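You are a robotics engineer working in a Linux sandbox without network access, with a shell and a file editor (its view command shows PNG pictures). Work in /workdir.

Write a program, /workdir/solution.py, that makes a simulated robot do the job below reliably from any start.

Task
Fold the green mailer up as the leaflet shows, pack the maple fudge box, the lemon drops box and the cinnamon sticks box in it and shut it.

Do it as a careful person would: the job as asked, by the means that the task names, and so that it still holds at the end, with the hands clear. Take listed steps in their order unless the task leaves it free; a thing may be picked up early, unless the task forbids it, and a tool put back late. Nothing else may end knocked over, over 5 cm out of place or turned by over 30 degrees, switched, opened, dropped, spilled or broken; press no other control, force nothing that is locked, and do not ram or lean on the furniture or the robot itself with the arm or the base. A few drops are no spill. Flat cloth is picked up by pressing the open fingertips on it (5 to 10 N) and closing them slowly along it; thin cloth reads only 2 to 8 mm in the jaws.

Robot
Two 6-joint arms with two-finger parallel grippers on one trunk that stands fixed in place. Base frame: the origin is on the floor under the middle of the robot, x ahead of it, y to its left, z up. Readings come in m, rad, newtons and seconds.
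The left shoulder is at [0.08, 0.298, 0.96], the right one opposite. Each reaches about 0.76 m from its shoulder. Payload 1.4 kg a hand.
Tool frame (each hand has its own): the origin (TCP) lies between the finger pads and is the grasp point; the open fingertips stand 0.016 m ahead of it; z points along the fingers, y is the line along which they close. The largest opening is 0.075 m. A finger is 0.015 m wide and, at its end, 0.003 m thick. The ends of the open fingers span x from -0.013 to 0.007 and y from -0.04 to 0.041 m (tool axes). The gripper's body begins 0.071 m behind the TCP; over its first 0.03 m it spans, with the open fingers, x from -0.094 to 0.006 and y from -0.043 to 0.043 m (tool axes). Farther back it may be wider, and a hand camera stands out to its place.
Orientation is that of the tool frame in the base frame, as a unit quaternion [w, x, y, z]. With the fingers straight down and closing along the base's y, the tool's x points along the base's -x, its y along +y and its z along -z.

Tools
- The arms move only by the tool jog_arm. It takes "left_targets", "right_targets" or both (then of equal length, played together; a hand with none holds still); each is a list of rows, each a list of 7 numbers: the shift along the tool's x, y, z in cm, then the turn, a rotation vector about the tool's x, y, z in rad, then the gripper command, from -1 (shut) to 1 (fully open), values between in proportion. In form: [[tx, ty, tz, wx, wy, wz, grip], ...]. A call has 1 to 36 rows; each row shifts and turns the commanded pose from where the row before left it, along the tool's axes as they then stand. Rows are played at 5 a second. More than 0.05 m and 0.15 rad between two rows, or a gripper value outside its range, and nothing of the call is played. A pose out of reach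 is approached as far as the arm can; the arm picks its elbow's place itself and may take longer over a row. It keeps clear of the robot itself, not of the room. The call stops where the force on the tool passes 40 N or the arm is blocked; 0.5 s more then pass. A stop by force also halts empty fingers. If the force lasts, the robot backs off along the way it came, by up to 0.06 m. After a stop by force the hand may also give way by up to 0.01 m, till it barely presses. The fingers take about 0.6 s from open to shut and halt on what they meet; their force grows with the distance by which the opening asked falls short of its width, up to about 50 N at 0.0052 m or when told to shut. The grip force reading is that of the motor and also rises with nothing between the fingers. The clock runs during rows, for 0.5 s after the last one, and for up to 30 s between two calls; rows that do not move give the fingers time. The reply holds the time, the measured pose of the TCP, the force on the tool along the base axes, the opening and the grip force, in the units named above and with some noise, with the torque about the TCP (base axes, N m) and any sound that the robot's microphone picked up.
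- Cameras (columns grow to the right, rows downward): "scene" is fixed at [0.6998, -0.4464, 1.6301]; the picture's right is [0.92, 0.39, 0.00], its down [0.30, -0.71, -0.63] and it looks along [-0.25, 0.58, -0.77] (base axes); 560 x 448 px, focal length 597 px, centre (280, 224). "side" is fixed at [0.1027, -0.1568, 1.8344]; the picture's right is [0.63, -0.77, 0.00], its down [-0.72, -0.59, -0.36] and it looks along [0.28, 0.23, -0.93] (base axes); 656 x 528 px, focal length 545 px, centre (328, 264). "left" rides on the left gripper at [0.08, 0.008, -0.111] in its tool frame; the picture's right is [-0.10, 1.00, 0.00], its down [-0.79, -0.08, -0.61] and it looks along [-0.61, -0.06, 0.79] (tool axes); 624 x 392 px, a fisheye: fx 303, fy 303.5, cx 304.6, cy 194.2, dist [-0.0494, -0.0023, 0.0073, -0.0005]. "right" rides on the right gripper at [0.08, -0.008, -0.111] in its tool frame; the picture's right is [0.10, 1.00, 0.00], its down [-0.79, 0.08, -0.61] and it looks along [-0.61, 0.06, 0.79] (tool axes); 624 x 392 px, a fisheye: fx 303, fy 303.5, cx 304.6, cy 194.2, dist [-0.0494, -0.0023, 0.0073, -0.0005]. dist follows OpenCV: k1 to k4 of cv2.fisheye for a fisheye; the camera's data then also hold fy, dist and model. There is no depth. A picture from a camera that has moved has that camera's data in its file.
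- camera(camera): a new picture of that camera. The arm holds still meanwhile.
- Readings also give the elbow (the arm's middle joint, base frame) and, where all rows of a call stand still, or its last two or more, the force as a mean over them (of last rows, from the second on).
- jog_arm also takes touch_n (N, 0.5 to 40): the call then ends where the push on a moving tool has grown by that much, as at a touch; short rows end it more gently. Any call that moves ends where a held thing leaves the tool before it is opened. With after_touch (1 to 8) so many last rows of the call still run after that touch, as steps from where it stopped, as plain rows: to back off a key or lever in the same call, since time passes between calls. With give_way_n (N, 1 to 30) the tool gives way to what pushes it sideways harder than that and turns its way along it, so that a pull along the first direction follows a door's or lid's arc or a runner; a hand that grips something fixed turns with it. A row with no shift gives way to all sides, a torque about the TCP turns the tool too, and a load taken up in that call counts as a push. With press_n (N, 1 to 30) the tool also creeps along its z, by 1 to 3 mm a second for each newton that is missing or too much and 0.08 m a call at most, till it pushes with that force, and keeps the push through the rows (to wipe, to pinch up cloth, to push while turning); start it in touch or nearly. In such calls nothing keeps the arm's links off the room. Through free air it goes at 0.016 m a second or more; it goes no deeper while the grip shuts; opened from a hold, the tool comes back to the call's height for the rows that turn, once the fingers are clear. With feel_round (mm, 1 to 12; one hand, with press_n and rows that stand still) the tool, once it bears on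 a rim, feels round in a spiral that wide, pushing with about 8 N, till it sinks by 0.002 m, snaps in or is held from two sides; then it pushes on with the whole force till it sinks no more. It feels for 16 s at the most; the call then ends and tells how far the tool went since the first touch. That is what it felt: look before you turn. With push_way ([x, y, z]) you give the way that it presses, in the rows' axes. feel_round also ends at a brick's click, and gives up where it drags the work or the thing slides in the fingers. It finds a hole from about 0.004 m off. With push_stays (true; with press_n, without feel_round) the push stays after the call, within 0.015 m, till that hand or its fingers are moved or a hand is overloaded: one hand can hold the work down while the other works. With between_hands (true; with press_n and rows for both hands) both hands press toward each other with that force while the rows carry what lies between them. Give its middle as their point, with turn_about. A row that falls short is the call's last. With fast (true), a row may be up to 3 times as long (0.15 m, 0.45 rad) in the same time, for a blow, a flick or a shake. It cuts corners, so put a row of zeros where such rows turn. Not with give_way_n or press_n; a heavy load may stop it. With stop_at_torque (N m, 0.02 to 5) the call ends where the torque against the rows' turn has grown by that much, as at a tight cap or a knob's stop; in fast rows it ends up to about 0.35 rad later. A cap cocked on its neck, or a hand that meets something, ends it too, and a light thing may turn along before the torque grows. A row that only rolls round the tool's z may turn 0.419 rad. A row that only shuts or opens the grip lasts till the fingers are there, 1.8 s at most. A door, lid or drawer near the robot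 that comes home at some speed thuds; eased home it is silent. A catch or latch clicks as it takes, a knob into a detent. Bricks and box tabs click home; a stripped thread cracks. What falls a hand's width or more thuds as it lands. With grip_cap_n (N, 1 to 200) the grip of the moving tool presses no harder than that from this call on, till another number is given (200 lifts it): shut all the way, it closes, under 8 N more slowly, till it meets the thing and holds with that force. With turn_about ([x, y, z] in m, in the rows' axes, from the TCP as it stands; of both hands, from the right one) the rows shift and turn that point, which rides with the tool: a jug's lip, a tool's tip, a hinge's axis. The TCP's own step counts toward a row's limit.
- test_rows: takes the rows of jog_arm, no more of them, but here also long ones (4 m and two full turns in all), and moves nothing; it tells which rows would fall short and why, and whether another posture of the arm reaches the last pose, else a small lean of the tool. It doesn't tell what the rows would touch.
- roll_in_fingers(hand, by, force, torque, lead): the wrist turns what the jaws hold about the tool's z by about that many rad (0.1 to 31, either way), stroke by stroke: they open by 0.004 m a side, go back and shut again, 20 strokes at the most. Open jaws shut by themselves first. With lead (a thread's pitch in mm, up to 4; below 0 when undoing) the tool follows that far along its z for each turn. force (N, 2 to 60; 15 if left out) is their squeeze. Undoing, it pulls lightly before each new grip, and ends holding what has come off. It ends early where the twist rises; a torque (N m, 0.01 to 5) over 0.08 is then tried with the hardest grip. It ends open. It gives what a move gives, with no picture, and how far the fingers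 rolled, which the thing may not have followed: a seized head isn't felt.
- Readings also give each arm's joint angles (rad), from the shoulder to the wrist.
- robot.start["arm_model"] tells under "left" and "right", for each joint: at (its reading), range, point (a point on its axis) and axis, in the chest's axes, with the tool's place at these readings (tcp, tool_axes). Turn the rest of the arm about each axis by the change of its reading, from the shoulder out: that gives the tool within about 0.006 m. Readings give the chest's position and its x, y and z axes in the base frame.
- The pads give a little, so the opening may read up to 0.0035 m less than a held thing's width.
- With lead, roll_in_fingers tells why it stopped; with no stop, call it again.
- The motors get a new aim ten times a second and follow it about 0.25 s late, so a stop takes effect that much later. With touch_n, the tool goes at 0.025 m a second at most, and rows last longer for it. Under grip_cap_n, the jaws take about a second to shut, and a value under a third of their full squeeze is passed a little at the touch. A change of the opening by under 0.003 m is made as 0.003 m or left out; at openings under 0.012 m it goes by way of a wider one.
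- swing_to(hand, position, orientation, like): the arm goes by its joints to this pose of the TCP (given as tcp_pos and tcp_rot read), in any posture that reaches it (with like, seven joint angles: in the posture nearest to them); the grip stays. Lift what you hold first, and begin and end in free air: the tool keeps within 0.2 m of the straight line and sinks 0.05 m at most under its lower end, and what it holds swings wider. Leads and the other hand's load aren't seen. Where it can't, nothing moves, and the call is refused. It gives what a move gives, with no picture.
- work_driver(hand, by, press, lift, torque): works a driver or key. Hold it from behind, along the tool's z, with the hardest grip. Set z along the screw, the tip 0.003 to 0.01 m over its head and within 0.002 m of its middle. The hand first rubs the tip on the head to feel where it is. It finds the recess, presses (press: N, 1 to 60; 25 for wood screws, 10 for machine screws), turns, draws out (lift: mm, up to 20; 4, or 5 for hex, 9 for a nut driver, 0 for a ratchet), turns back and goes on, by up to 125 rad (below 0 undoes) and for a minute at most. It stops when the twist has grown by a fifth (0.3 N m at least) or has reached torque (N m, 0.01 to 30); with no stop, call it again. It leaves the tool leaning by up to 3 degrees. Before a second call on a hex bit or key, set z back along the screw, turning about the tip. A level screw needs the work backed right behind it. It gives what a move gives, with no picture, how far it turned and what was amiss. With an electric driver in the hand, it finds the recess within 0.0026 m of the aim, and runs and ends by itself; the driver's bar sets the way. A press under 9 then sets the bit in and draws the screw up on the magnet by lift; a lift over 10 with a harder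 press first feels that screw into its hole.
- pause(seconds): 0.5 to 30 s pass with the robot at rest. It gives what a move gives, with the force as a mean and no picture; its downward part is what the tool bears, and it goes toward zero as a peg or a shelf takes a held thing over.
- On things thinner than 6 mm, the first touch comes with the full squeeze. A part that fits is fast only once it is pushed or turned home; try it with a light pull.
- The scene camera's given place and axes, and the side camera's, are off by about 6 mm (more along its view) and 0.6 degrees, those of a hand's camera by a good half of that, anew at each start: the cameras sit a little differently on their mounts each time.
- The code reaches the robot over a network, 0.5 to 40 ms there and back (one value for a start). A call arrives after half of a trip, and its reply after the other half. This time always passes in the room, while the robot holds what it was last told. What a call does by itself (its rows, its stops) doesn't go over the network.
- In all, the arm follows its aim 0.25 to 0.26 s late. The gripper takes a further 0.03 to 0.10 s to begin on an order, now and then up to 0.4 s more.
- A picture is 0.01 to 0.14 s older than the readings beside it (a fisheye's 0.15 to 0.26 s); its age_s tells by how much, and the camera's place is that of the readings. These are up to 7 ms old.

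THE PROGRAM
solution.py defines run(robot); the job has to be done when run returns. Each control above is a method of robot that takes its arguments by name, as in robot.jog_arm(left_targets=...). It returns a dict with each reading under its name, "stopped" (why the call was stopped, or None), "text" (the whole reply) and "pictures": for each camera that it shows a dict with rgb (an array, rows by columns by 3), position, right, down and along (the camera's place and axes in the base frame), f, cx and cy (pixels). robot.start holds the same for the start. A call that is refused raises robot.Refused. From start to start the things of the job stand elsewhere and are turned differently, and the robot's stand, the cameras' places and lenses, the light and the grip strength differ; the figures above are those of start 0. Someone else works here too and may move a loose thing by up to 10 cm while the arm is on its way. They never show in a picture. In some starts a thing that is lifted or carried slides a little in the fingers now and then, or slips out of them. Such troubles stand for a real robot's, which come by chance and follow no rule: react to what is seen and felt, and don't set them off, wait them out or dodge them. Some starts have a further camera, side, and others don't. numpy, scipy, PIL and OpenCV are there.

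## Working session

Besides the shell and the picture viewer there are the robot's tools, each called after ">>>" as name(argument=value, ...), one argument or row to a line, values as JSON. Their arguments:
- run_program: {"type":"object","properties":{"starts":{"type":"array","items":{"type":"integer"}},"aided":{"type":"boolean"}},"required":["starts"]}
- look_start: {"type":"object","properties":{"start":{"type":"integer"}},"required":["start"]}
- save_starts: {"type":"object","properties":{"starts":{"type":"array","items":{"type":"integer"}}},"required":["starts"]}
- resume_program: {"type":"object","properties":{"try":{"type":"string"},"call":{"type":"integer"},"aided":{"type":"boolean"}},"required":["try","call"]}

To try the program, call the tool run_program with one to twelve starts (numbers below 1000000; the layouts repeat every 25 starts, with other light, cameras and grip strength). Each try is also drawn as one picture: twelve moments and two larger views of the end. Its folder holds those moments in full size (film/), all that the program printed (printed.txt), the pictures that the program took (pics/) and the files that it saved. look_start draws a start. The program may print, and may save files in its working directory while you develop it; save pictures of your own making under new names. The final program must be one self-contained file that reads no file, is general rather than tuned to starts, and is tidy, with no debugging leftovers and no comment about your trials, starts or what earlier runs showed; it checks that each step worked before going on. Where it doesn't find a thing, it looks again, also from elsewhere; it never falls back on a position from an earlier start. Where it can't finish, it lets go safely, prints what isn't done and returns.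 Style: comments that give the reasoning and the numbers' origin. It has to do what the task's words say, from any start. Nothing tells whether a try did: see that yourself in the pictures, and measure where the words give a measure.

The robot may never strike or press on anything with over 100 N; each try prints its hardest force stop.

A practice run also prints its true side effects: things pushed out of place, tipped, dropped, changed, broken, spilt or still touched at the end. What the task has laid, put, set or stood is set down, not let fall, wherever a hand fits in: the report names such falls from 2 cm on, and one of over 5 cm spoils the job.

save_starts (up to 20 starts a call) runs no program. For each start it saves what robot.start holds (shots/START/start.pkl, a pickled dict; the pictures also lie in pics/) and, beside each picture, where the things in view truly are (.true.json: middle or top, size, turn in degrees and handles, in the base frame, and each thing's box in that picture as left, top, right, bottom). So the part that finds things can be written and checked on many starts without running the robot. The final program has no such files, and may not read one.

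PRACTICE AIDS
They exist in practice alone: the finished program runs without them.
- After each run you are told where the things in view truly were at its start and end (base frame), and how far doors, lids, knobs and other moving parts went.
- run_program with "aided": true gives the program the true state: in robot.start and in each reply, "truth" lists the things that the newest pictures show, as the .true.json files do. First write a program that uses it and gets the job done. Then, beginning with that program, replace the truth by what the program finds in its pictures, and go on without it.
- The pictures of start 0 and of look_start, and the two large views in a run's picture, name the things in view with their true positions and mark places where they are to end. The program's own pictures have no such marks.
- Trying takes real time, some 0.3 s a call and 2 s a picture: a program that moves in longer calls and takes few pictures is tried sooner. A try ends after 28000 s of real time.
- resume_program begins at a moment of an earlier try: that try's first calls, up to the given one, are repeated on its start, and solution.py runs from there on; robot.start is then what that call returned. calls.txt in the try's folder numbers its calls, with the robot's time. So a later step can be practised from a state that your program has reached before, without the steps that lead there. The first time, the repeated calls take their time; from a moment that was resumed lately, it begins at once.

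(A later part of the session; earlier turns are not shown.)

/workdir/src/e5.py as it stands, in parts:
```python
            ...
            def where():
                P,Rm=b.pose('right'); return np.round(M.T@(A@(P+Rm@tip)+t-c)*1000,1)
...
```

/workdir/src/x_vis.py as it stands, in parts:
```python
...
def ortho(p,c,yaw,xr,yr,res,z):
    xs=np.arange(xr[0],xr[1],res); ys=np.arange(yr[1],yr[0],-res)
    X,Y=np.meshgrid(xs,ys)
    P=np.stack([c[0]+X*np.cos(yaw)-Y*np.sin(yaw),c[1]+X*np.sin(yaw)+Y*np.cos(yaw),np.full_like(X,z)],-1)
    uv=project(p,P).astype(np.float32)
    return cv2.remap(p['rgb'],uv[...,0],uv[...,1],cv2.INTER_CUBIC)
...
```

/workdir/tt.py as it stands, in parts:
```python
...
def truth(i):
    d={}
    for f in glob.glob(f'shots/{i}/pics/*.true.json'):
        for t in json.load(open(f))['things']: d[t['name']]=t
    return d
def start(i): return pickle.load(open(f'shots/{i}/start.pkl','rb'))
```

```bash
cd /workdir; ls; ls src runs v; cat src/x_base.py
```

```text
an1.py
an2.py
an3.py
an4.py
an5.py
cam.py
lg.py
pics
runs
shots
solution.py
src
start0
tt.py
v
runs:
003_start9
004_start9
005_start9
006_start9
007_start9
008_start9
009_start9
010_start9
011_start9

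src:
e1.py
e2.py
e3.py
e4.py
e5.py
e6.py
x_base.py
x_vis.py

v:
g.png
leaf.png
mosaic.npy
o.png
pnp.pkl
scene0.png
scene1.png
side0.png
side1.png
import time, pickle, numpy as np, cv2
from scipy.spatial.transform import Rotation as Rot
np.set_printoptions(precision=4, suppress=True, linewidth=200)
def rv(v): return Rot.from_rotvec(v).as_matrix()
def vr(R): return Rot.from_matrix(R).as_rotvec()
def unit(v): v=np.asarray(v,float); return v/np.linalg.norm(v)
def quat2R(q): return Rot.from_quat([q[1],q[2],q[3],q[0]]).as_matrix()
J6=[0,1,3,4,5,6]
class Kin:
    def __init__(s,m,chest):
        s.at=np.array(m['at'])[J6]; s.rng=np.array(m['range'])[J6]
        s.pt=np.array(m['point'])[J6]+chest; s.ax=np.array([unit(m['axis'][i]) for i in J6])
        s.p0=np.array(m['tcp'])+chest; s.R0=Rot.from_matrix(np.array(m['tool_axes']).T).as_matrix()
    def fk(s,q,full=False):
        R=np.eye(3); t=np.zeros(3); P=[];A=[]
        for i in range(6):
            P.append(R@s.pt[i]+t); A.append(R@s.ax[i])
            Ri=cv2.Rodrigues(s.ax[i]*(q[i]-s.at[i]))[0]
            t=t+R@(s.pt[i]-Ri@s.pt[i]); R=R@Ri
        p=R@s.p0+t; R=R@s.R0
        if not full: return p,R
        P=np.array(P);A=np.array(A)
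        return p,R,np.vstack([np.cross(A,p-P).T,A.T]),P
    def ik(s,p,R,q,n=40):
        q=np.array(q,float)
        for _ in range(n):
            p1,R1,J,_=s.fk(q,True)
            e=np.r_[p-p1,0.2*cv2.Rodrigues(R@R1.T)[0].ravel()]
            if np.linalg.norm(e)<1e-5: break
            J[3:]*=0.2
            d=np.linalg.solve(J.T@J+1e-5*np.eye(6),J.T@e)
            q=np.clip(q+d*min(1,0.5/np.abs(d).max()),s.rng[:,0],s.rng[:,1])
        return q,np.linalg.norm(e)
def down(yaw):
    c,s=np.cos(yaw),np.sin(yaw)
    return np.array([[-c,-s,0],[-s,c,0],[0,0,-1.]])
class Bot:
    def __init__(s,robot):
        s.r=robot; s.last=robot.start; s.log=[]
        am=robot.start.get('arm_model')
        s.kin={h:Kin(am[h],np.array(robot.start['chest position'])) for h in ('left','right')}
        s.cmd={h:s.pose(h) for h in ('left','right')}
        s.grip={h:1.0 for h in ('left','right')}
    def pose(s,h): return np.array(s.last[h+'_tcp_pos']),quat2R(s.last[h+'_tcp_rot'])
    def q(s,h): return np.array(s.last[h+'_joint angles'])[J6]
    def rows(s,h,path):
        p,R=s.cmd[h]; out=[]
        for p1,R1,g in path:
            out.append([*map(float,R.T@(p1-p)*100),*map(float,vr(R.T@R1)),float(g)]); p,R=p1,R1
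        return out
    def play(s,paths,**kw):
        n=max(len(v) for v in paths.values())
        paths={h:v+[v[-1]]*(n-len(v)) for h,v in paths.items()}
        for i in range(0,n,36):
            r=s.r.jog_arm(**{h+'_targets':s.rows(h,v[i:i+36]) for h,v in paths.items()},**kw)
            s.last=r
            for h,v in paths.items():
                e=v[i:i+36][-1]; s.cmd[h]=(e[0],e[1]); s.grip[h]=e[2]
            s.log.append(dict(paths={h:v[i:i+36] for h,v in paths.items()},kw=kw,r={k:v for k,v in r.items() if k!='pictures'}))
            if r['stopped']: print('STOP',r['stopped']); break
        return r
    def line(s,h,p,R=None,g=None,step=0.04,rstep=0.14,frm=None):
        p0,R0=frm or s.cmd[h]; R=R0 if R is None else R; g=s.grip[h] if g is None else g
        p=np.array(p,float); w=vr(R0.T@R)
        n=int(max(1,np.ceil(np.linalg.norm(p-p0)/step),np.ceil(np.linalg.norm(w)/rstep)))
        return [(p0+(p-p0)*k/n,R0@rv(w*k/n),g) for k in range(1,n+1)]
    def go(s,h,p,R=None,g=None,step=0.04,hold=0,**kw):
        v=s.line(h,p,R,g,step); return s.play({h:v+[v[-1]]*hold},**kw)
    def pic(s,c,name=None):
        r=s.r.camera(camera=c); p=r['pictures'][c]
        s.log.append(dict(pic=p,cam=c,name=name,truth=r.get('truth'),r=s.last))
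        return p
    def save(s): pickle.dump(s.log,open('log.pkl','wb'))

DB=np.array([0.007,0.020,0.018,0.016,0.016,0.016]); BIAS=np.array([0,-0.004,0,0,0,0])
class Bot2(Bot):
    """des = wanted pose; the command runs ahead of it by each joint's dead band"""
    def __init__(s,robot):
        super().__init__(robot)
        s.des=dict(s.cmd); s.qd={h:s.qm(h) for h in s.cmd}; s.off={h:np.zeros(6) for h in s.cmd}
    def qm(s,h):
        return s.kin[h].ik(*s.pose(h),s.q(h))[0]
    def ln(s,h,p,R=None,g=None,step=0.03,frm=None,rstep=0.1): return s.line(h,p,R,g,step,rstep,frm or s.des[h])
    def run(s,paths,hold=0,**kw):
        out={}
        for h,v in paths.items():
            K=s.kin[h]; o=[]
            for p,R,g in v:
                q,e=K.ik(p,R,s.qd[h])
                if e>1e-3: print('UNREACH',h,p,e,q)
                s.off[h]=np.clip(s.off[h]+8*(q-s.qd[h]),-DB,DB); s.qd[h]=q
                o.append((*K.fk(np.clip(q+s.off[h]+BIAS,K.rng[:,0],K.rng[:,1])),g))
            s.des[h]=v[-1][:2]; out[h]=o+[o[-1]]*hold
        r=s.play(out,**kw); s.log[-1]['des']=dict(s.des)
        return r
    def mv(s,h,p,R=None,g=None,step=0.03,hold=0,**kw): return s.run({h:s.ln(h,p,R,g,step)},hold,**kw)
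    def err(s,h): return (s.pose(h)[0]-s.des[h][0])*1000
    def ang(s):
        return {t['name'][13:]:t['now'] for t in s.last['truth'] if 'now' in t and abs(t['now'])>0.3}
def mframe(tr):
    d={t['name']:t for t in tr}; m=d['green mailer']; y=np.radians(m['yaw'])
    return np.array([*m['centre'][:2],0.75]),rv([0,0,y])

KP=np.array([80,80,80,10,10,10.])
class Bot3(Bot2):
    def __init__(s,robot):
        super().__init__(robot); s.F={h:np.zeros(3) for h in s.cmd}; s.qa=dict(s.qd)
    def mv(s,h,p=None,R=None,g=None,F=None,step=0.03,hold=0,n=1,**kw):
        return s.run({h:s.seg(h,p,R,g,F,step,n)},hold,**kw)
    def seg(s,h,p=None,R=None,g=None,F=None,step=0.03,n=1):
        p=s.des[h][0] if p is None else p
        F=np.zeros(3) if F is None else np.array(F,float)
        d=np.linalg.norm(p-s.des[h][0])
        v=s.ln(h,p,R,g,min(step,d/n+1e-9)); v=v if len(v)>=n else v+[v[-1]]*(n-len(v))
        return [(*w,s.F[h]+(F-s.F[h])*(k+1)/len(v)) for k,w in enumerate(v)]
    def run(s,paths,hold=0,**kw):
        out={}
        for h,v in paths.items():
            K=s.kin[h]; o=[]
            for p,R,g,F in v:
                q,e=K.ik(p,R,s.qd[h])
                if e>1e-3: raise RuntimeError(f'UNREACH {h} {p} {e} {q}')
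                s.qd[h]=q; qa=q+K.fk(q,True)[2][:3].T@F/KP
                s.off[h]=np.clip(s.off[h]+8*(qa-s.qa[h]),-DB,DB); s.qa[h]=qa
                o.append((*K.fk(np.clip(qa+s.off[h]+BIAS,K.rng[:,0],K.rng[:,1])),g))
            s.des[h]=v[-1][:2]; s.F[h]=v[-1][3]
            oo=[]; frm=s.cmd[h]
            for p,R,g in o: oo+=s.line(h,p,R,g,0.049,0.149,frm); frm=(p,R)
            out[h]=oo+[oo[-1]]*hold
        r=s.play(out,**kw); s.log[-1]['des']=dict(s.des)
        return r
```

```bash
cd /workdir; cat src/x_vis.py; cat src/e5.py; cat src/e6.py; cat tt.py cam.py
```

```text
import numpy as np,cv2
def project(p,P):
    P=np.asarray(P,float)-p['position']
    x,y,z=P@p['right'],P@p['down'],P@p['along']
    if p.get('model')=='fisheye':
        r=np.hypot(x,y); th=np.arctan2(r,z); k=p['dist']
        td=th*(1+k[0]*th**2+k[1]*th**4+k[2]*th**6+k[3]*th**8)
        s=td/np.maximum(r,1e-9)
        return np.stack([p['cx']+p['f']*x*s,p['cy']+p['fy']*y*s],-1)
    return np.stack([p['cx']+p['f']*x/z,p['cy']+p['f']*y/z],-1)
def ortho(p,c,yaw,xr,yr,res,z):
    xs=np.arange(xr[0],xr[1],res); ys=np.arange(yr[1],yr[0],-res)
    X,Y=np.meshgrid(xs,ys)
    P=np.stack([c[0]+X*np.cos(yaw)-Y*np.sin(yaw),c[1]+X*np.sin(yaw)+Y*np.cos(yaw),np.full_like(X,z)],-1)
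    uv=project(p,P).astype(np.float32)
    return cv2.remap(p['rgb'],uv[...,0],uv[...,1],cv2.INTER_CUBIC)
from scipy.optimize import least_squares
from scipy.ndimage import map_coordinates, gaussian_filter
half=[(0,-127.5),(90,-127.5),(90,-125),(118,-123),(145,-109),(145,-62),(142,-59),(93,-59),(93,-56.6),(164.3,-56.6),(164.3,-53.5),(241,-50),(241,50),(164.3,53.5),(164.3,56.6),(93,56.6),(93,59),(142,59),(145,62),(145,109),(118,123),(90,125),(90,127.4),(82,128.5),(100,133),(115,143),(133,160),(147,176),(147,207),(82,230),(83,237.5),(78.4,237.5),(78.4,280),(71,296),(55,303),(0,303)]
half=np.array(half,float)
def samples(half,step=4):
    poly=np.vstack([half,half[::-1]*[-1,1]]); P=[];T=[]
    for a,b in zip(poly[:-1],poly[1:]):
        l=np.linalg.norm(b-a)
        if l<8: continue
        for t in np.arange(2,l-2,step):
            p=a+(b-a)*t/l
            if 55<abs(p[1])<60 and abs(p[0])<147: continue
            P.append(p);T.append((b-a)/l)
    return np.array(P),np.array(T)
def green(rgb):
    f=gaussian_filter(rgb.astype(float),(0.7,0.7,0)); return (f[...,1]-f[...,0])/(f.sum(-1)/3+20)
def moved(p,x):
    R=rv(x[3:]); q=dict(p); q['position']=p['position']+x[:3]
    for k in ('right','down','along'): q[k]=R@p[k]
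    return q
def fit(p,c,M,x=None):
    g=green(p['rgb']); P,T=samples(half); N=np.c_[T[:,1],-T[:,0]]
    W=lambda P:c+np.c_[P,np.full(len(P),3.)]@M.T/1000
    x=np.zeros(6)
    for rng in (30,30,20,12,8,4,3):
        q=moved(p,x); u=project(q,W(P)); t=project(q,W(P+T))-u; t/=np.linalg.norm(t,axis=1)[:,None]; n=np.c_[t[:,1],-t[:,0]]
        n*=np.sign(((project(q,W(P+N))-u)*n).sum(1))[:,None]
        s=np.arange(-rng-2,rng+2.01,.5); uv=u[:,None]+n[:,None]*s[:,None]
        v=map_coordinates(g,[uv[...,1],uv[...,0]],order=1,cval=np.nan)
        d=np.nan_to_num(v[:,:-4]-v[:,4:]); d[~(v[:,:-4]>0.12)]=0; d[~(np.minimum(v[:,4:],np.roll(v,-2,1)[:,4:])<-0.05)]=0
        k=d.argmax(1); ok=d.max(1)>0.15; tgt=u+n*s[k+2][:,None]
        f=lambda x:np.r_[((project(moved(p,x),W(P[ok]))-tgt[ok])*n[ok]).sum(1),x[:3]/0.02,x[3:]/0.1]
        x=least_squares(f,x,loss='cauchy',f_scale=max(0.7,rng/5)).x
    r=f(x)[:-6]; print(ok.sum(),np.median(np.abs(r)),x[:3]*1000,np.degrees(x[3:]))
    return moved(p,x)
def run(robot):
    b=Bot3(robot)
    try:
        RL=rv([0,0,-0.9])@rv([0,-0.5,0])@down(0)
        tests=[('ear',0,(145,85),(1,0),90,(-40,85),4,0.7),('side',3,(200,-52),(0,-1),93,(20,45),3,0),('strip',0,(241,0),(1,0),93,(-20,45),2.5,0.7)]
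        for name,al,e,n,hinge,hp,f,follow in tests:
            c,M=mframe(b.last['truth']); W=lambda x,y,z: c+M@np.array([x,y,z])/1000
            TL=lambda x,y,z: W(x,y,z)-RL@[0,0,0.016]
            n=np.array([*n,0.]); e=np.array([*e,0.]); Z=np.array([0,0,1.])
            if name!='ear': b.mv('left',b.des['left'][0]+[0,0,0.02])
            b.mv('left',TL(*hp,30),RL,1 if name=='side' else -1)
            b.mv('left',TL(*hp,3),step=0.01)
            r=b.mv('left',b.pose('left')[0]-[0,0,0.002],F=[0,0,-14],n=4)
            yaw=np.pi/2 if name!='side' else np.pi
            sg=-1 if name!='side' else 1
            tip=np.array([-0.003,sg*0.0375,0.016])
            R=rv(M@np.cross(Z,n)*np.radians(al))@M@down(yaw)
            b.mv('right',b.des['right'][0]+[0,0,0.02])
            b.mv('right',W(*(e+8*n+60*Z))-R@tip,R,1)
            b.mv('right',W(*(e+8*n+20*Z))-R@tip,R,1,hold=2)
            p=b.pic('right'); q=fit(p,c,M)
            A=np.array([q[k] for k in ('right','down','along')]).T@np.array([p[k] for k in ('right','down','along')]); t=q['position']-A@p['position']
            T=lambda P,R: (A.T@(W(*P)-t)-A.T@R@tip,A.T@R)
            def where():
                P,Rm=b.pose('right'); return np.round(M.T@(A@(P+Rm@tip)+t-c)*1000,1)
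            def tilt(): return np.round(np.degrees(M.T@vr(A@b.pose('right')[1]@R.T)))
            b.mv('right',*T(e+4*n+10*Z,R))
            b.mv('right',*T(e+4*n,R),F=[0,0,-3],step=0.003); print(name,where())
            z0=where()[2]
            r=b.mv('right',*T(e-3*n+z0*Z,R),F=M@(-(f+1)*n-3*Z),n=5); print('f',where(),tilt())
            r=b.mv('right',*T(where(),R),F=M@(-f*n-1*Z),n=3); print('f',where(),tilt())
            P0=where()-[hinge,0,0]
            for a in (4,8,12,16,20,25,30,35,40,50,60):
                Q=rv([0,-np.radians(a),0]); P=Q@P0+[hinge,0,0]; Rq=M@rv([0,-np.radians(a*follow*0.4),0])@M.T@R
                r=b.mv('right',*T(P,Rq),F=M@Q@(-f*n+0.3*Z),step=0.004); print(a,where(),tilt(),list(b.ang().items()))
                if a>12 and max([0]+list(b.ang().values()))<2: break
            b.pic('right')
            b.mv('right',b.des['right'][0]+M@(0.02*n+0.03*Z),hold=3); print('released',b.ang())
    finally: b.save()
def run(robot):
    b=Bot3(robot); rng=np.random.default_rng(1); T=[]
    try:
        c,M=mframe(b.last['truth'])
        base={'left':np.array([0.06,0.3]),'right':np.array([0.06,-0.3])}
        park={'left':(np.array([0.25,0.52,0.95]),down(0.8)),'right':(np.array([0.25,-0.52,0.95]),down(-0.8))}
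        def sample(h,zr,lean,xr,yr,roll):
            while True:
                p=np.array([rng.uniform(*xr),rng.uniform(*yr),rng.uniform(*zr)]); hd=np.arctan2(*(p[:2]-base[h])[::-1])
                R=rv([0,0,hd])@rv([rng.uniform(-1,1)*lean[2],-rng.uniform(*lean[:2]),0])@down(rng.uniform(-roll,roll))
                q,e=b.kin[h].ik(p,R,np.array([hd*(1 if h=='right' else -1),0.6,1.6,0.5,1.57,0]))
                K=b.kin[h]
                if e<1e-4 and np.all(q>K.rng[:,0]+0.06) and np.all(q<K.rng[:,1]-0.06) and q[2]>0.4: return p,R,q
        def jpath(h,q,n=None):
            q0=b.qd[h]; n=n or int(np.abs(q-q0).max()/0.1)+1
            return [(*b.kin[h].fk(q0+(q-q0)*k/n),1,np.zeros(3)) for k in range(1,n+1)]
        def test(h,q):
            v=[w[:3] for w in jpath(h,q,8)]
            return robot.test_rows(**{h+'_targets':b.rows(h,v)})['text']
        b.mv('right',*park['right'])
        for h in ('left','right'):
            n=0
            while n<22:
                p,R,q=sample(h,(0.80,0.92),(-0.1,0.7,0.5),(0.25,0.48),(-0.15,0.25) if h=='left' else (-0.2,0.15),1.5)
                cp=p+R@[0.08,0,-0.111]
                if cp[2]<0.84 or cp[0]<0.17: continue
                u=R@[-0.5,0,0.86]; hit=cp+u*(0.75-cp[2])/u[2]
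                if u[2]>-0.4 or np.linalg.norm(hit-c-M@[0,0.06,0])>0.2: continue
                path=jpath(h,q)
                if min(w[0][2] for w in path)<0.795 or 'short' in test(h,q): continue
                b.run({h:path},hold=1); b.pic(h); n+=1
            if h=='left':
                for k in range(250):
                    p,R,q=sample(h,(0.76,0.86),(-0.3,1.2,0.8),(0.12,0.4),(-0.1,0.5),2.0)
                    T.append((h,q,b.qd[h].copy(),b.qd['right'].copy(),test(h,q)))
                b.mv('left',b.des['left'][0]*[1,1,0]+[0,0,0.93]); b.run({h:jpath(h,b.kin[h].ik(*park[h],[-0.8,0.3,1.6,1.3,1.57,0])[0])})
    finally: b.save(); pickle.dump(T,open('tests.pkl','wb'))
import json,pickle,numpy as np,glob
def truth(i):
    d={}
    for f in glob.glob(f'shots/{i}/pics/*.true.json'):
        for t in json.load(open(f))['things']: d[t['name']]=t
    return d
def start(i): return pickle.load(open(f'shots/{i}/start.pkl','rb'))
import numpy as np,cv2
def project(p,P):
    P=np.asarray(P,float)-p['position']
    x,y,z=P@p['right'],P@p['down'],P@p['along']
    if p.get('model')=='fisheye':
        r=np.hypot(x,y); th=np.arctan2(r,z); k=p['dist']
        td=th*(1+k[0]*th**2+k[1]*th**4+k[2]*th**6+k[3]*th**8)
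        s=td/np.maximum(r,1e-9)
        return np.stack([p['cx']+p['f']*x*s,p['cy']+p['fy']*y*s],-1)
    return np.stack([p['cx']+p['f']*x/z,p['cy']+p['f']*y/z],-1)
def ortho(p,c,yaw,xr,yr,res,z):
    xs=np.arange(xr[0],xr[1],res); ys=np.arange(yr[1],yr[0],-res)
    X,Y=np.meshgrid(xs,ys)
    P=np.stack([c[0]+X*np.cos(yaw)-Y*np.sin(yaw),c[1]+X*np.sin(yaw)+Y*np.cos(yaw),np.full_like(X,z)],-1)
    uv=project(p,P).astype(np.float32)
    return cv2.remap(p['rgb'],uv[...,0],uv[...,1],cv2.INTER_CUBIC)
```

View /workdir/start0/pics/000_scene.png

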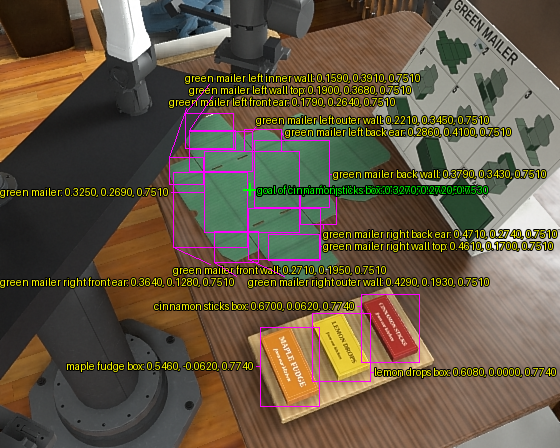

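View /workdir/v/leaf.png

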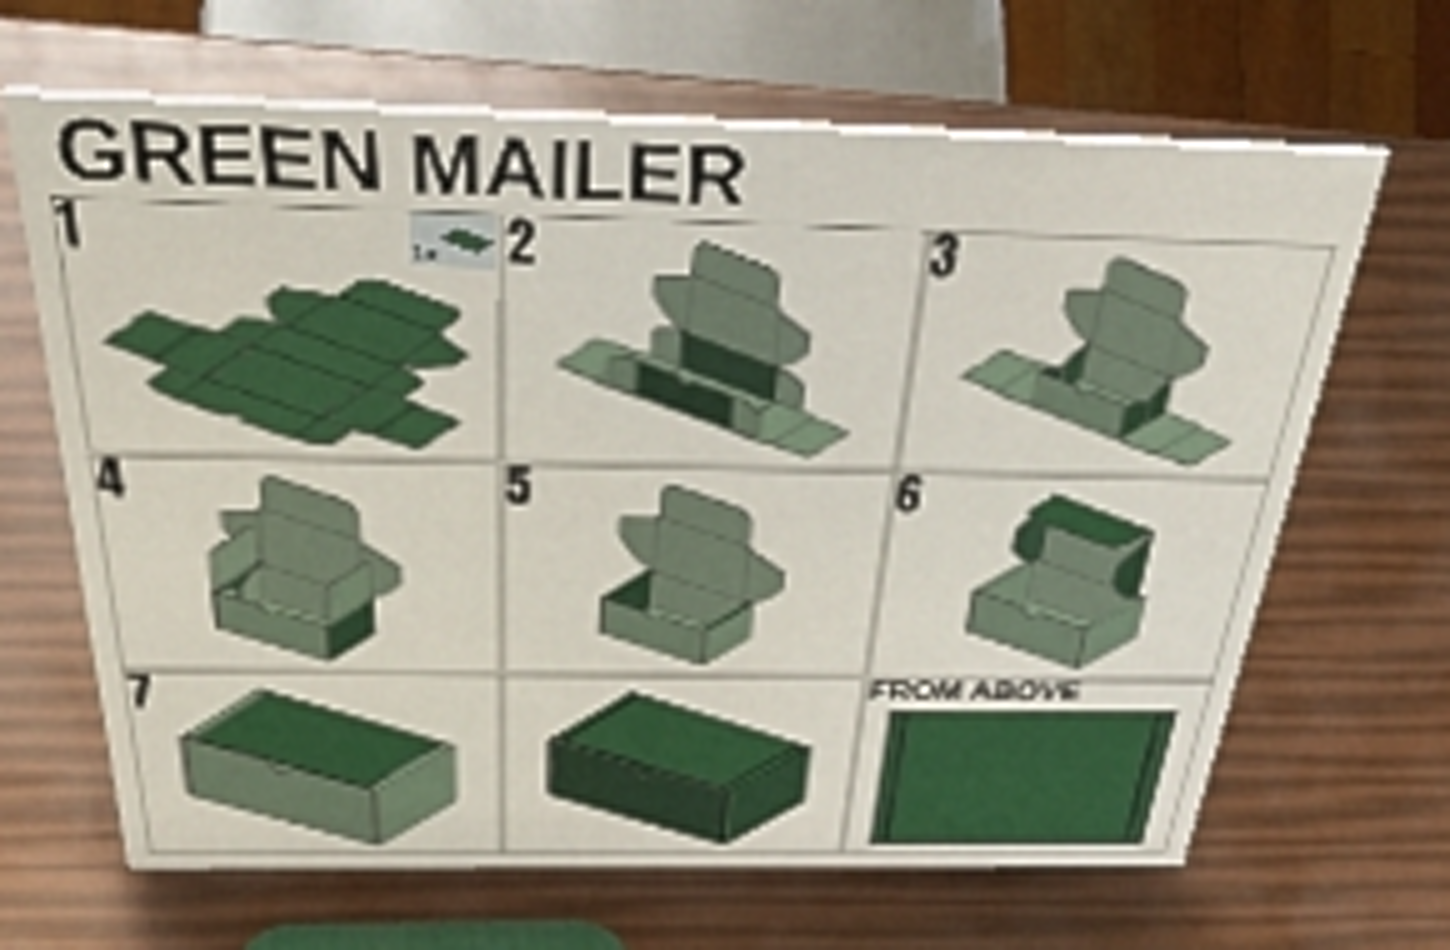

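View /workdir/start0/pics/000_side.png

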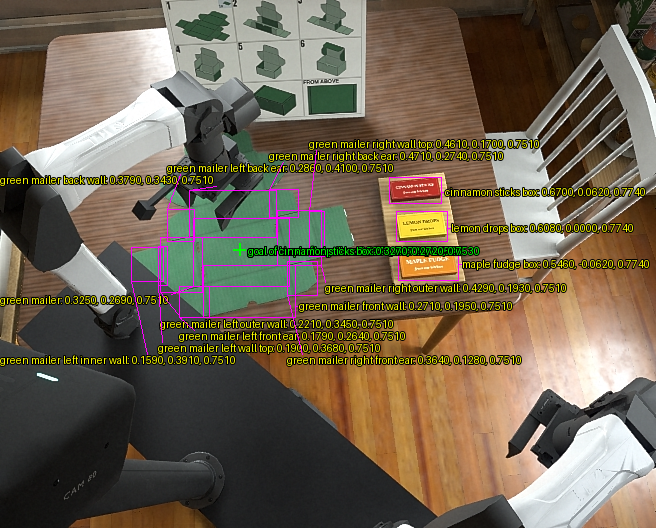

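View /workdir/v/o.png

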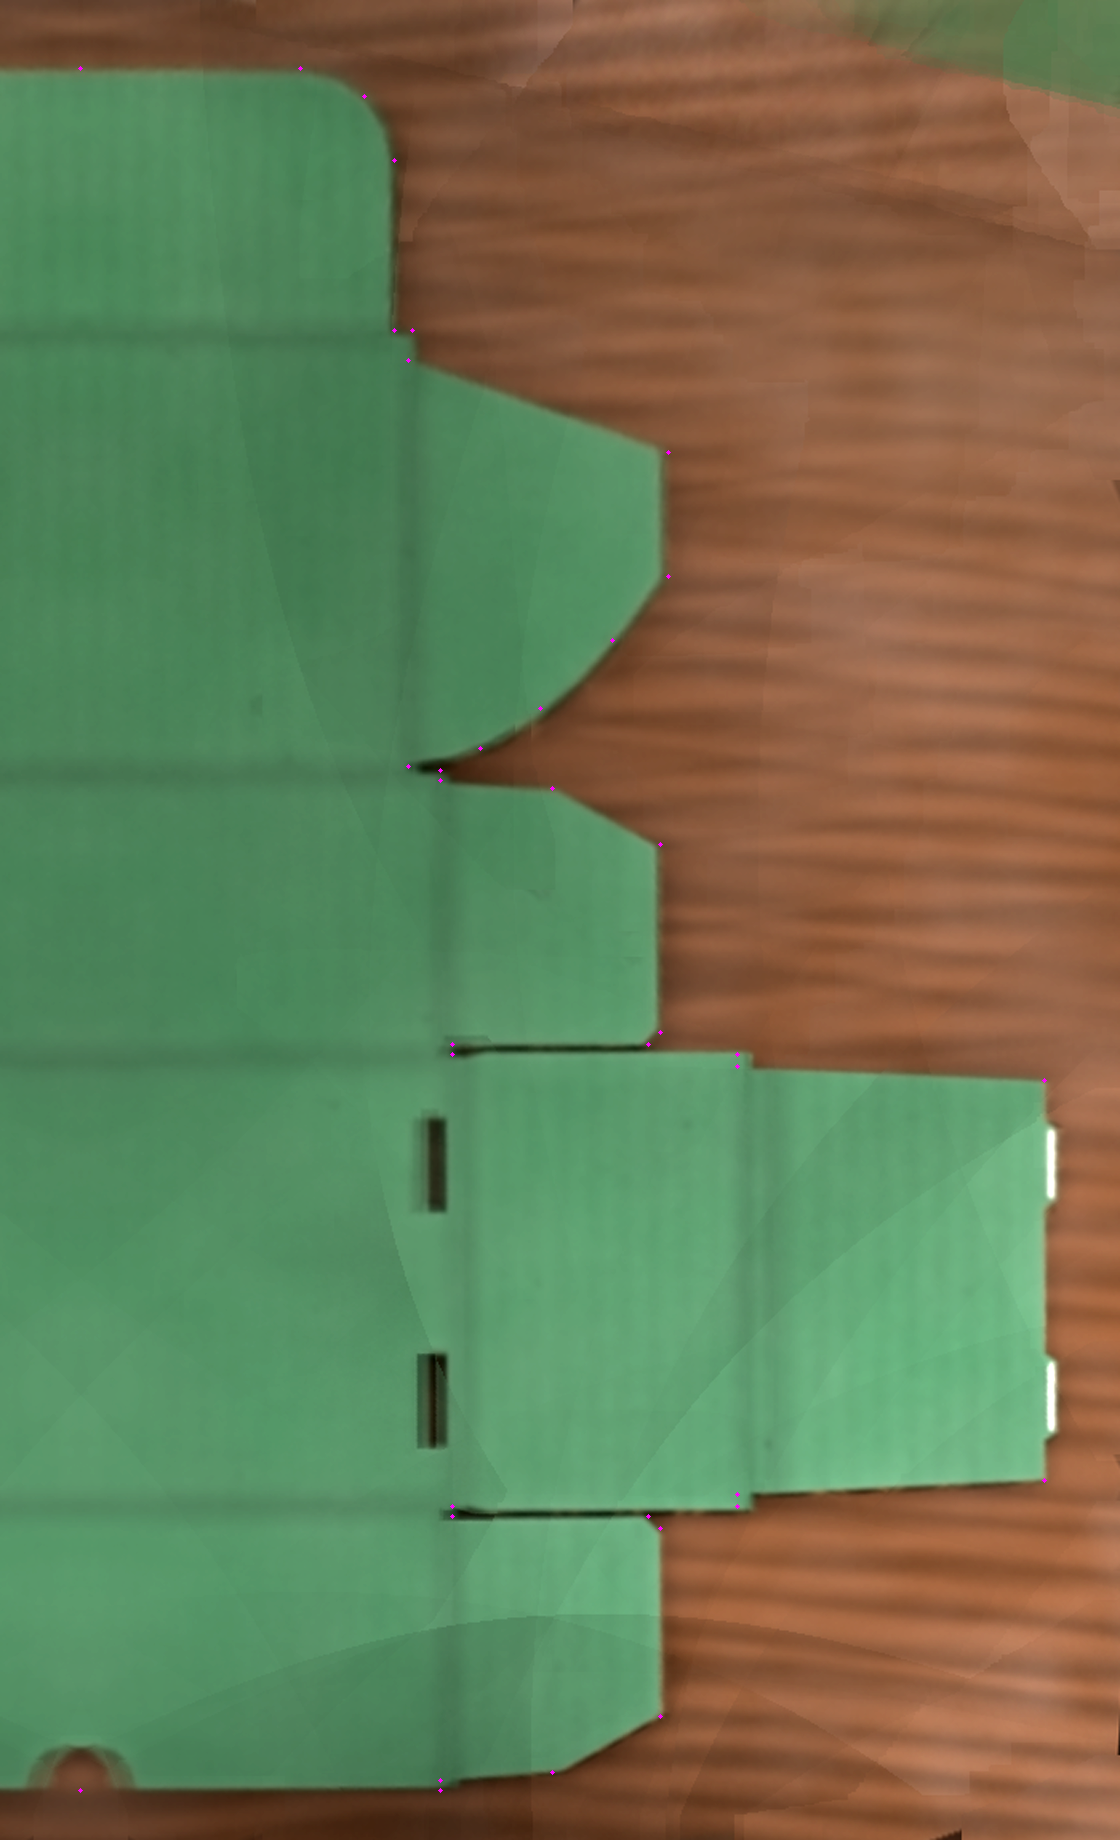

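```bash
cd /workdir; python -c "
from tt import *
t=truth(0)
for k,v in t.items(): print(k,{a:b for a,b in v.items() if a not in('name','box')})
s=start(0); print(s['arm_model']['left']); print(s['text'][:1500])
"; cat an5.py
```

```text
green mailer {'centre': [0.325, 0.269, 0.751], 'size': [0.186, 0.113, 0.003], 'yaw': -36.0, 'tilt': 0, 'foot_top_z': [0.75, 0.753]}
maple fudge box {'centre': [0.546, -0.062, 0.774], 'size': [0.115, 0.052, 0.016], 'yaw': -45.0, 'tilt': 0, 'foot_top_z': [0.766, 0.782]}
green mailer inside {'top': [0.327, 0.272, 0.753], 'size': [0.142, 0.086], 'yaw': -36.0}
lemon drops box {'centre': [0.608, 0.0, 0.774], 'size': [0.1, 0.054, 0.016], 'yaw': -45.0, 'tilt': 0, 'foot_top_z': [0.766, 0.782]}
cinnamon sticks box {'centre': [0.67, 0.062, 0.774], 'size': [0.108, 0.045, 0.016], 'yaw': -45.0, 'tilt': 0, 'foot_top_z': [0.766, 0.782]}
green mailer front wall {'centre': [0.271, 0.195, 0.751], 'moves': 'turns', 'axis': [-0.81, 0.59, 0.0], 'pivot': [0.292, 0.223, 0.751], 'now': 0.0, 'shut_open': [90.0, 0.0]}
green mailer left outer wall {'centre': [0.221, 0.345, 0.751], 'moves': 'turns', 'axis': [0.59, 0.81, 0.0], 'pivot': [0.25, 0.324, 0.751], 'now': -0.0, 'shut_open': [90.0, 0.0]}
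green mailer left front ear {'centre': [0.179, 0.264, 0.751], 'handles': [[0.165, 0.278, 0.751]], 'moves': 'turns', 'axis': [0.59, 0.81, 0.0], 'pivot': [0.198, 0.247, 0.751], 'now': -0.0, 'shut_open': [90.0, 0.0]}
green mailer back wall {'centre': [0.379, 0.343, 0.751], 'moves': 'turns', 'axis': [0.81, -0.59, 0.0], 'pivot': [0.358, 0.315, 0.751], 'now': -0.0, 'shut_open': [90.0, 0.0]}
green mailer left wall top {'centre': [0.19, 0.368, 0.751], 'moves': 'turns', 'axis': [0.59, 0.81, 0.0], 'pivot': [0.192, 0.366, 0.751], 'now': 0.0, 'shut_open': [90.0, 0.0]}
green mailer left back ear {'centre': [0.286, 0.41, 0.751], 'handles': [[0.268, 0.418, 0.751]], 'moves': 'turns', 'axis': [0.59, 0.81, 0.0], 'pivot': [0.307, 0.397, 0.751], 'now': 0.0, 'shut_open': [90.0, 0.0]}
green mailer right outer wall {'centre': [0.429, 0.193, 0.751], 'moves': 'turns', 'axis': [-0.59, -0.81, 0.0], 'pivot': [0.4, 0.214, 0.751], 'now': -0.0, 'shut_open': [90.0, 0.0]}
green mailer right front ear {'centre': [0.364, 0.128, 0.751], 'handles': [[0.382, 0.12, 0.751]], 'moves': 'turns', 'axis': [-0.59, -0.81, 0.0], 'pivot': [0.343, 0.141, 0.751], 'now': -0.0, 'shut_open': [90.0, 0.0]}
green mailer left inner wall {'centre': [0.159, 0.391, 0.751], 'handles': [[0.137, 0.407, 0.751]], 'moves': 'turns', 'axis': [0.59, 0.81, 0.0], 'pivot': [0.187, 0.37, 0.751], 'now': 0.0, 'shut_open': [90.0, 0.0]}
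green mailer right back ear {'centre': [0.471, 0.274, 0.751], 'handles': [[0.485, 0.26, 0.751]], 'moves': 'turns', 'axis': [-0.59, -0.81, 0.0], 'pivot': [0.452, 0.291, 0.751], 'now': 0.0, 'shut_open': [90.0, 0.0]}
green mailer right wall top {'centre': [0.461, 0.17, 0.751], 'moves': 'turns', 'axis': [-0.59, -0.81, 0.0], 'pivot': [0.458, 0.172, 0.751], 'now': 0.0, 'shut_open': [90.0, 0.0]}
{'at': [0.11292, 0.01449, 0.0, 1.75615, 1.37078, 1.56399, 0.10699], 'range': [[-2.58309, 3.01942], [-1.53589, 2.05949], [0.0, 0.0], [0.03491, 3.05433], [-1.53589, 1.53589], [0.03491, 3.10669], [-2.05949, 2.05949]], 'point': [[0.06, 0.3, -0.0409], [0.0799, 0.2977, 0.0], [0.0799, 0.2977, 0.0], [0.0837, 0.2973, 0.264], [0.3341, 0.2689, 0.2741], [0.3734, 0.2644, 0.2001], [0.3341, 0.2687, 0.1648]], 'axis': [[0.0, 0.0, -1.0], [0.1128, 0.9936, 0.0], [0.0, 0.0, 0.0], [0.1128, 0.9936, 0.0], [0.1128, 0.9936, 0.0], [0.9936, -0.1128, 0.0001], [0.0007, 0.0067, 1.0]], 'slides': [False, False, False, False, False, False, False], 'tcp': [0.29, 0.268, 0.0338], 'tool_axes': [[-1.0, 0.0061, 0.0006], [0.0061, 1.0, -0.0067], [-0.0007, -0.0067, -1.0]]}
clock: 0.0
left_tcp_pos: [0.29, 0.268, 0.9939]
left_tcp_rot: [0.0, 0.003, 1.0, -0.003]
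left_contact_force: [-0.6, -0.3, 0.0]
left_torque: [0.04, -0.04, 0.03]
left_grip_width: 0.075
left_grip_force: 0.0
left_joint angles: [0.113, 0.014, 0.0, 1.756, 1.37, 1.564, 0.106]
left_elbow: [0.0838, 0.2971, 1.2239]
right_tcp_pos: [0.2984, -0.4011, 0.9567]
right_tcp_rot: [-0.011, 0.005, 1.0, -0.004]
right_contact_force: [1.0, 0.2, 0.4]
right_torque: [-0.04, 0.01, 0.02]
right_grip_width: 0.075
right_grip_force: 0.1
right_joint angles: [-0.337, 0.129, 0.0, 1.785, 1.248, 1.585, -0.326]
right_elbow: [0.111, -0.318, 1.2219]
chest position: [-0.0001, 0.0001, 0.96]
chest axes: [[1.0, 0.0, 0.0], [0.0, 1.0, 0.0], [0.0, 0.0, 1.0]]
from an2 import *
D=pickle.load(open('v/pnp.pkl','rb')); s=start(9)
ax=lambda p:Rot.from_matrix(np.array([p[k] for k in ('right','down','along')]).T).as_matrix()
for h in ('left','right'):
    K=Kin(s['arm_model'][h],np.array(s['chest position'])); E=[]
    prev=None
    for c,p,t,r in D:
        if c!=h: continue
        P,R=np.array(r[h+'_tcp_pos']),quat2R(r[h+'_tcp_rot']); q=K.ik(P,R,np.array(r[h+'_joint angles'])[J6])[0]
        Rc=R.T@ax(p); pc=R.T@(p['position']-P)
        Rt=ax(t)@Rc.T; Pt=t['position']-Rt@pc
        qt=K.ik(Pt,Rt,q)[0]
        _,_,J,O=K.fk(q,True)
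        com=[(O[1]+O[2])/2,(O[2]+O[3])/2,O[4],O[5]+R@[0,0,0.04]]; m=[1.2,1.0,0.4,0.9]; first=[1,2,3,5]
        tg=np.array([sum(mm*np.cross(cc-O[j],[0,0,-9.8])@J[3:,j] for cc,mm,f in zip(com,m,first) if f>=j) for j in range(6)])
        if prev is not None: E.append((qt-q,tg,np.sign(q-prev),Pt-P,q))
        prev=q
    dq,tg,sg,dp,Q=map(np.array,zip(*E))
    print(h,'dp mean',dp.mean(0)*1000,'sd',dp.std(0)*1000)
    print(' dq mean',dq.mean(0)*1000,'sd',dq.std(0)*1000)
    for j in range(6):
        A=np.c_[np.ones(len(dq)),tg[:,j],sg[:,j]]; a=np.linalg.lstsq(A,dq[:,j],rcond=None)[0]
        print('  ',j,np.round(a*1000,1),'res',np.round(np.std(dq[:,j]-A@a)*1000,1),'tg',np.round([tg[:,j].min(),tg[:,j].max()],2))
```

```bash
cd /workdir; cat > map.py <<'E'
from tt import *; from cam import *
import sys
ims=[]
for i in range(25):
    s=start(i); res=0.004
    a=[ortho(s['pictures'][c],(0,0),0,(0,1.0),(-0.62,0.78),res,0.75) for c in ('scene','side')]
    im=np.where((a[1].sum(-1)>0)[...,None],a[1],a[0])
    im=np.ascontiguousarray(im)
    for x,y in ((0.06,0.3),(0.06,-0.3),(0.38,0.15)): cv2.circle(im,(int(x/res),int((0.78-y)/res)),3,(255,0,255),-1)
    im=np.ascontiguousarray(np.rot90(im)); cv2.putText(im,str(i),(3,18),0,0.6,(255,255,0),2); ims.append(im)
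g=np.vstack([np.hstack(ims[r*5:r*5+5]) for r in range(5)]); cv2.imwrite('v/map.png',g[...,::-1]); print(g.shape)
E
python map.py
```

```text
(1250, 1750, 3)
```

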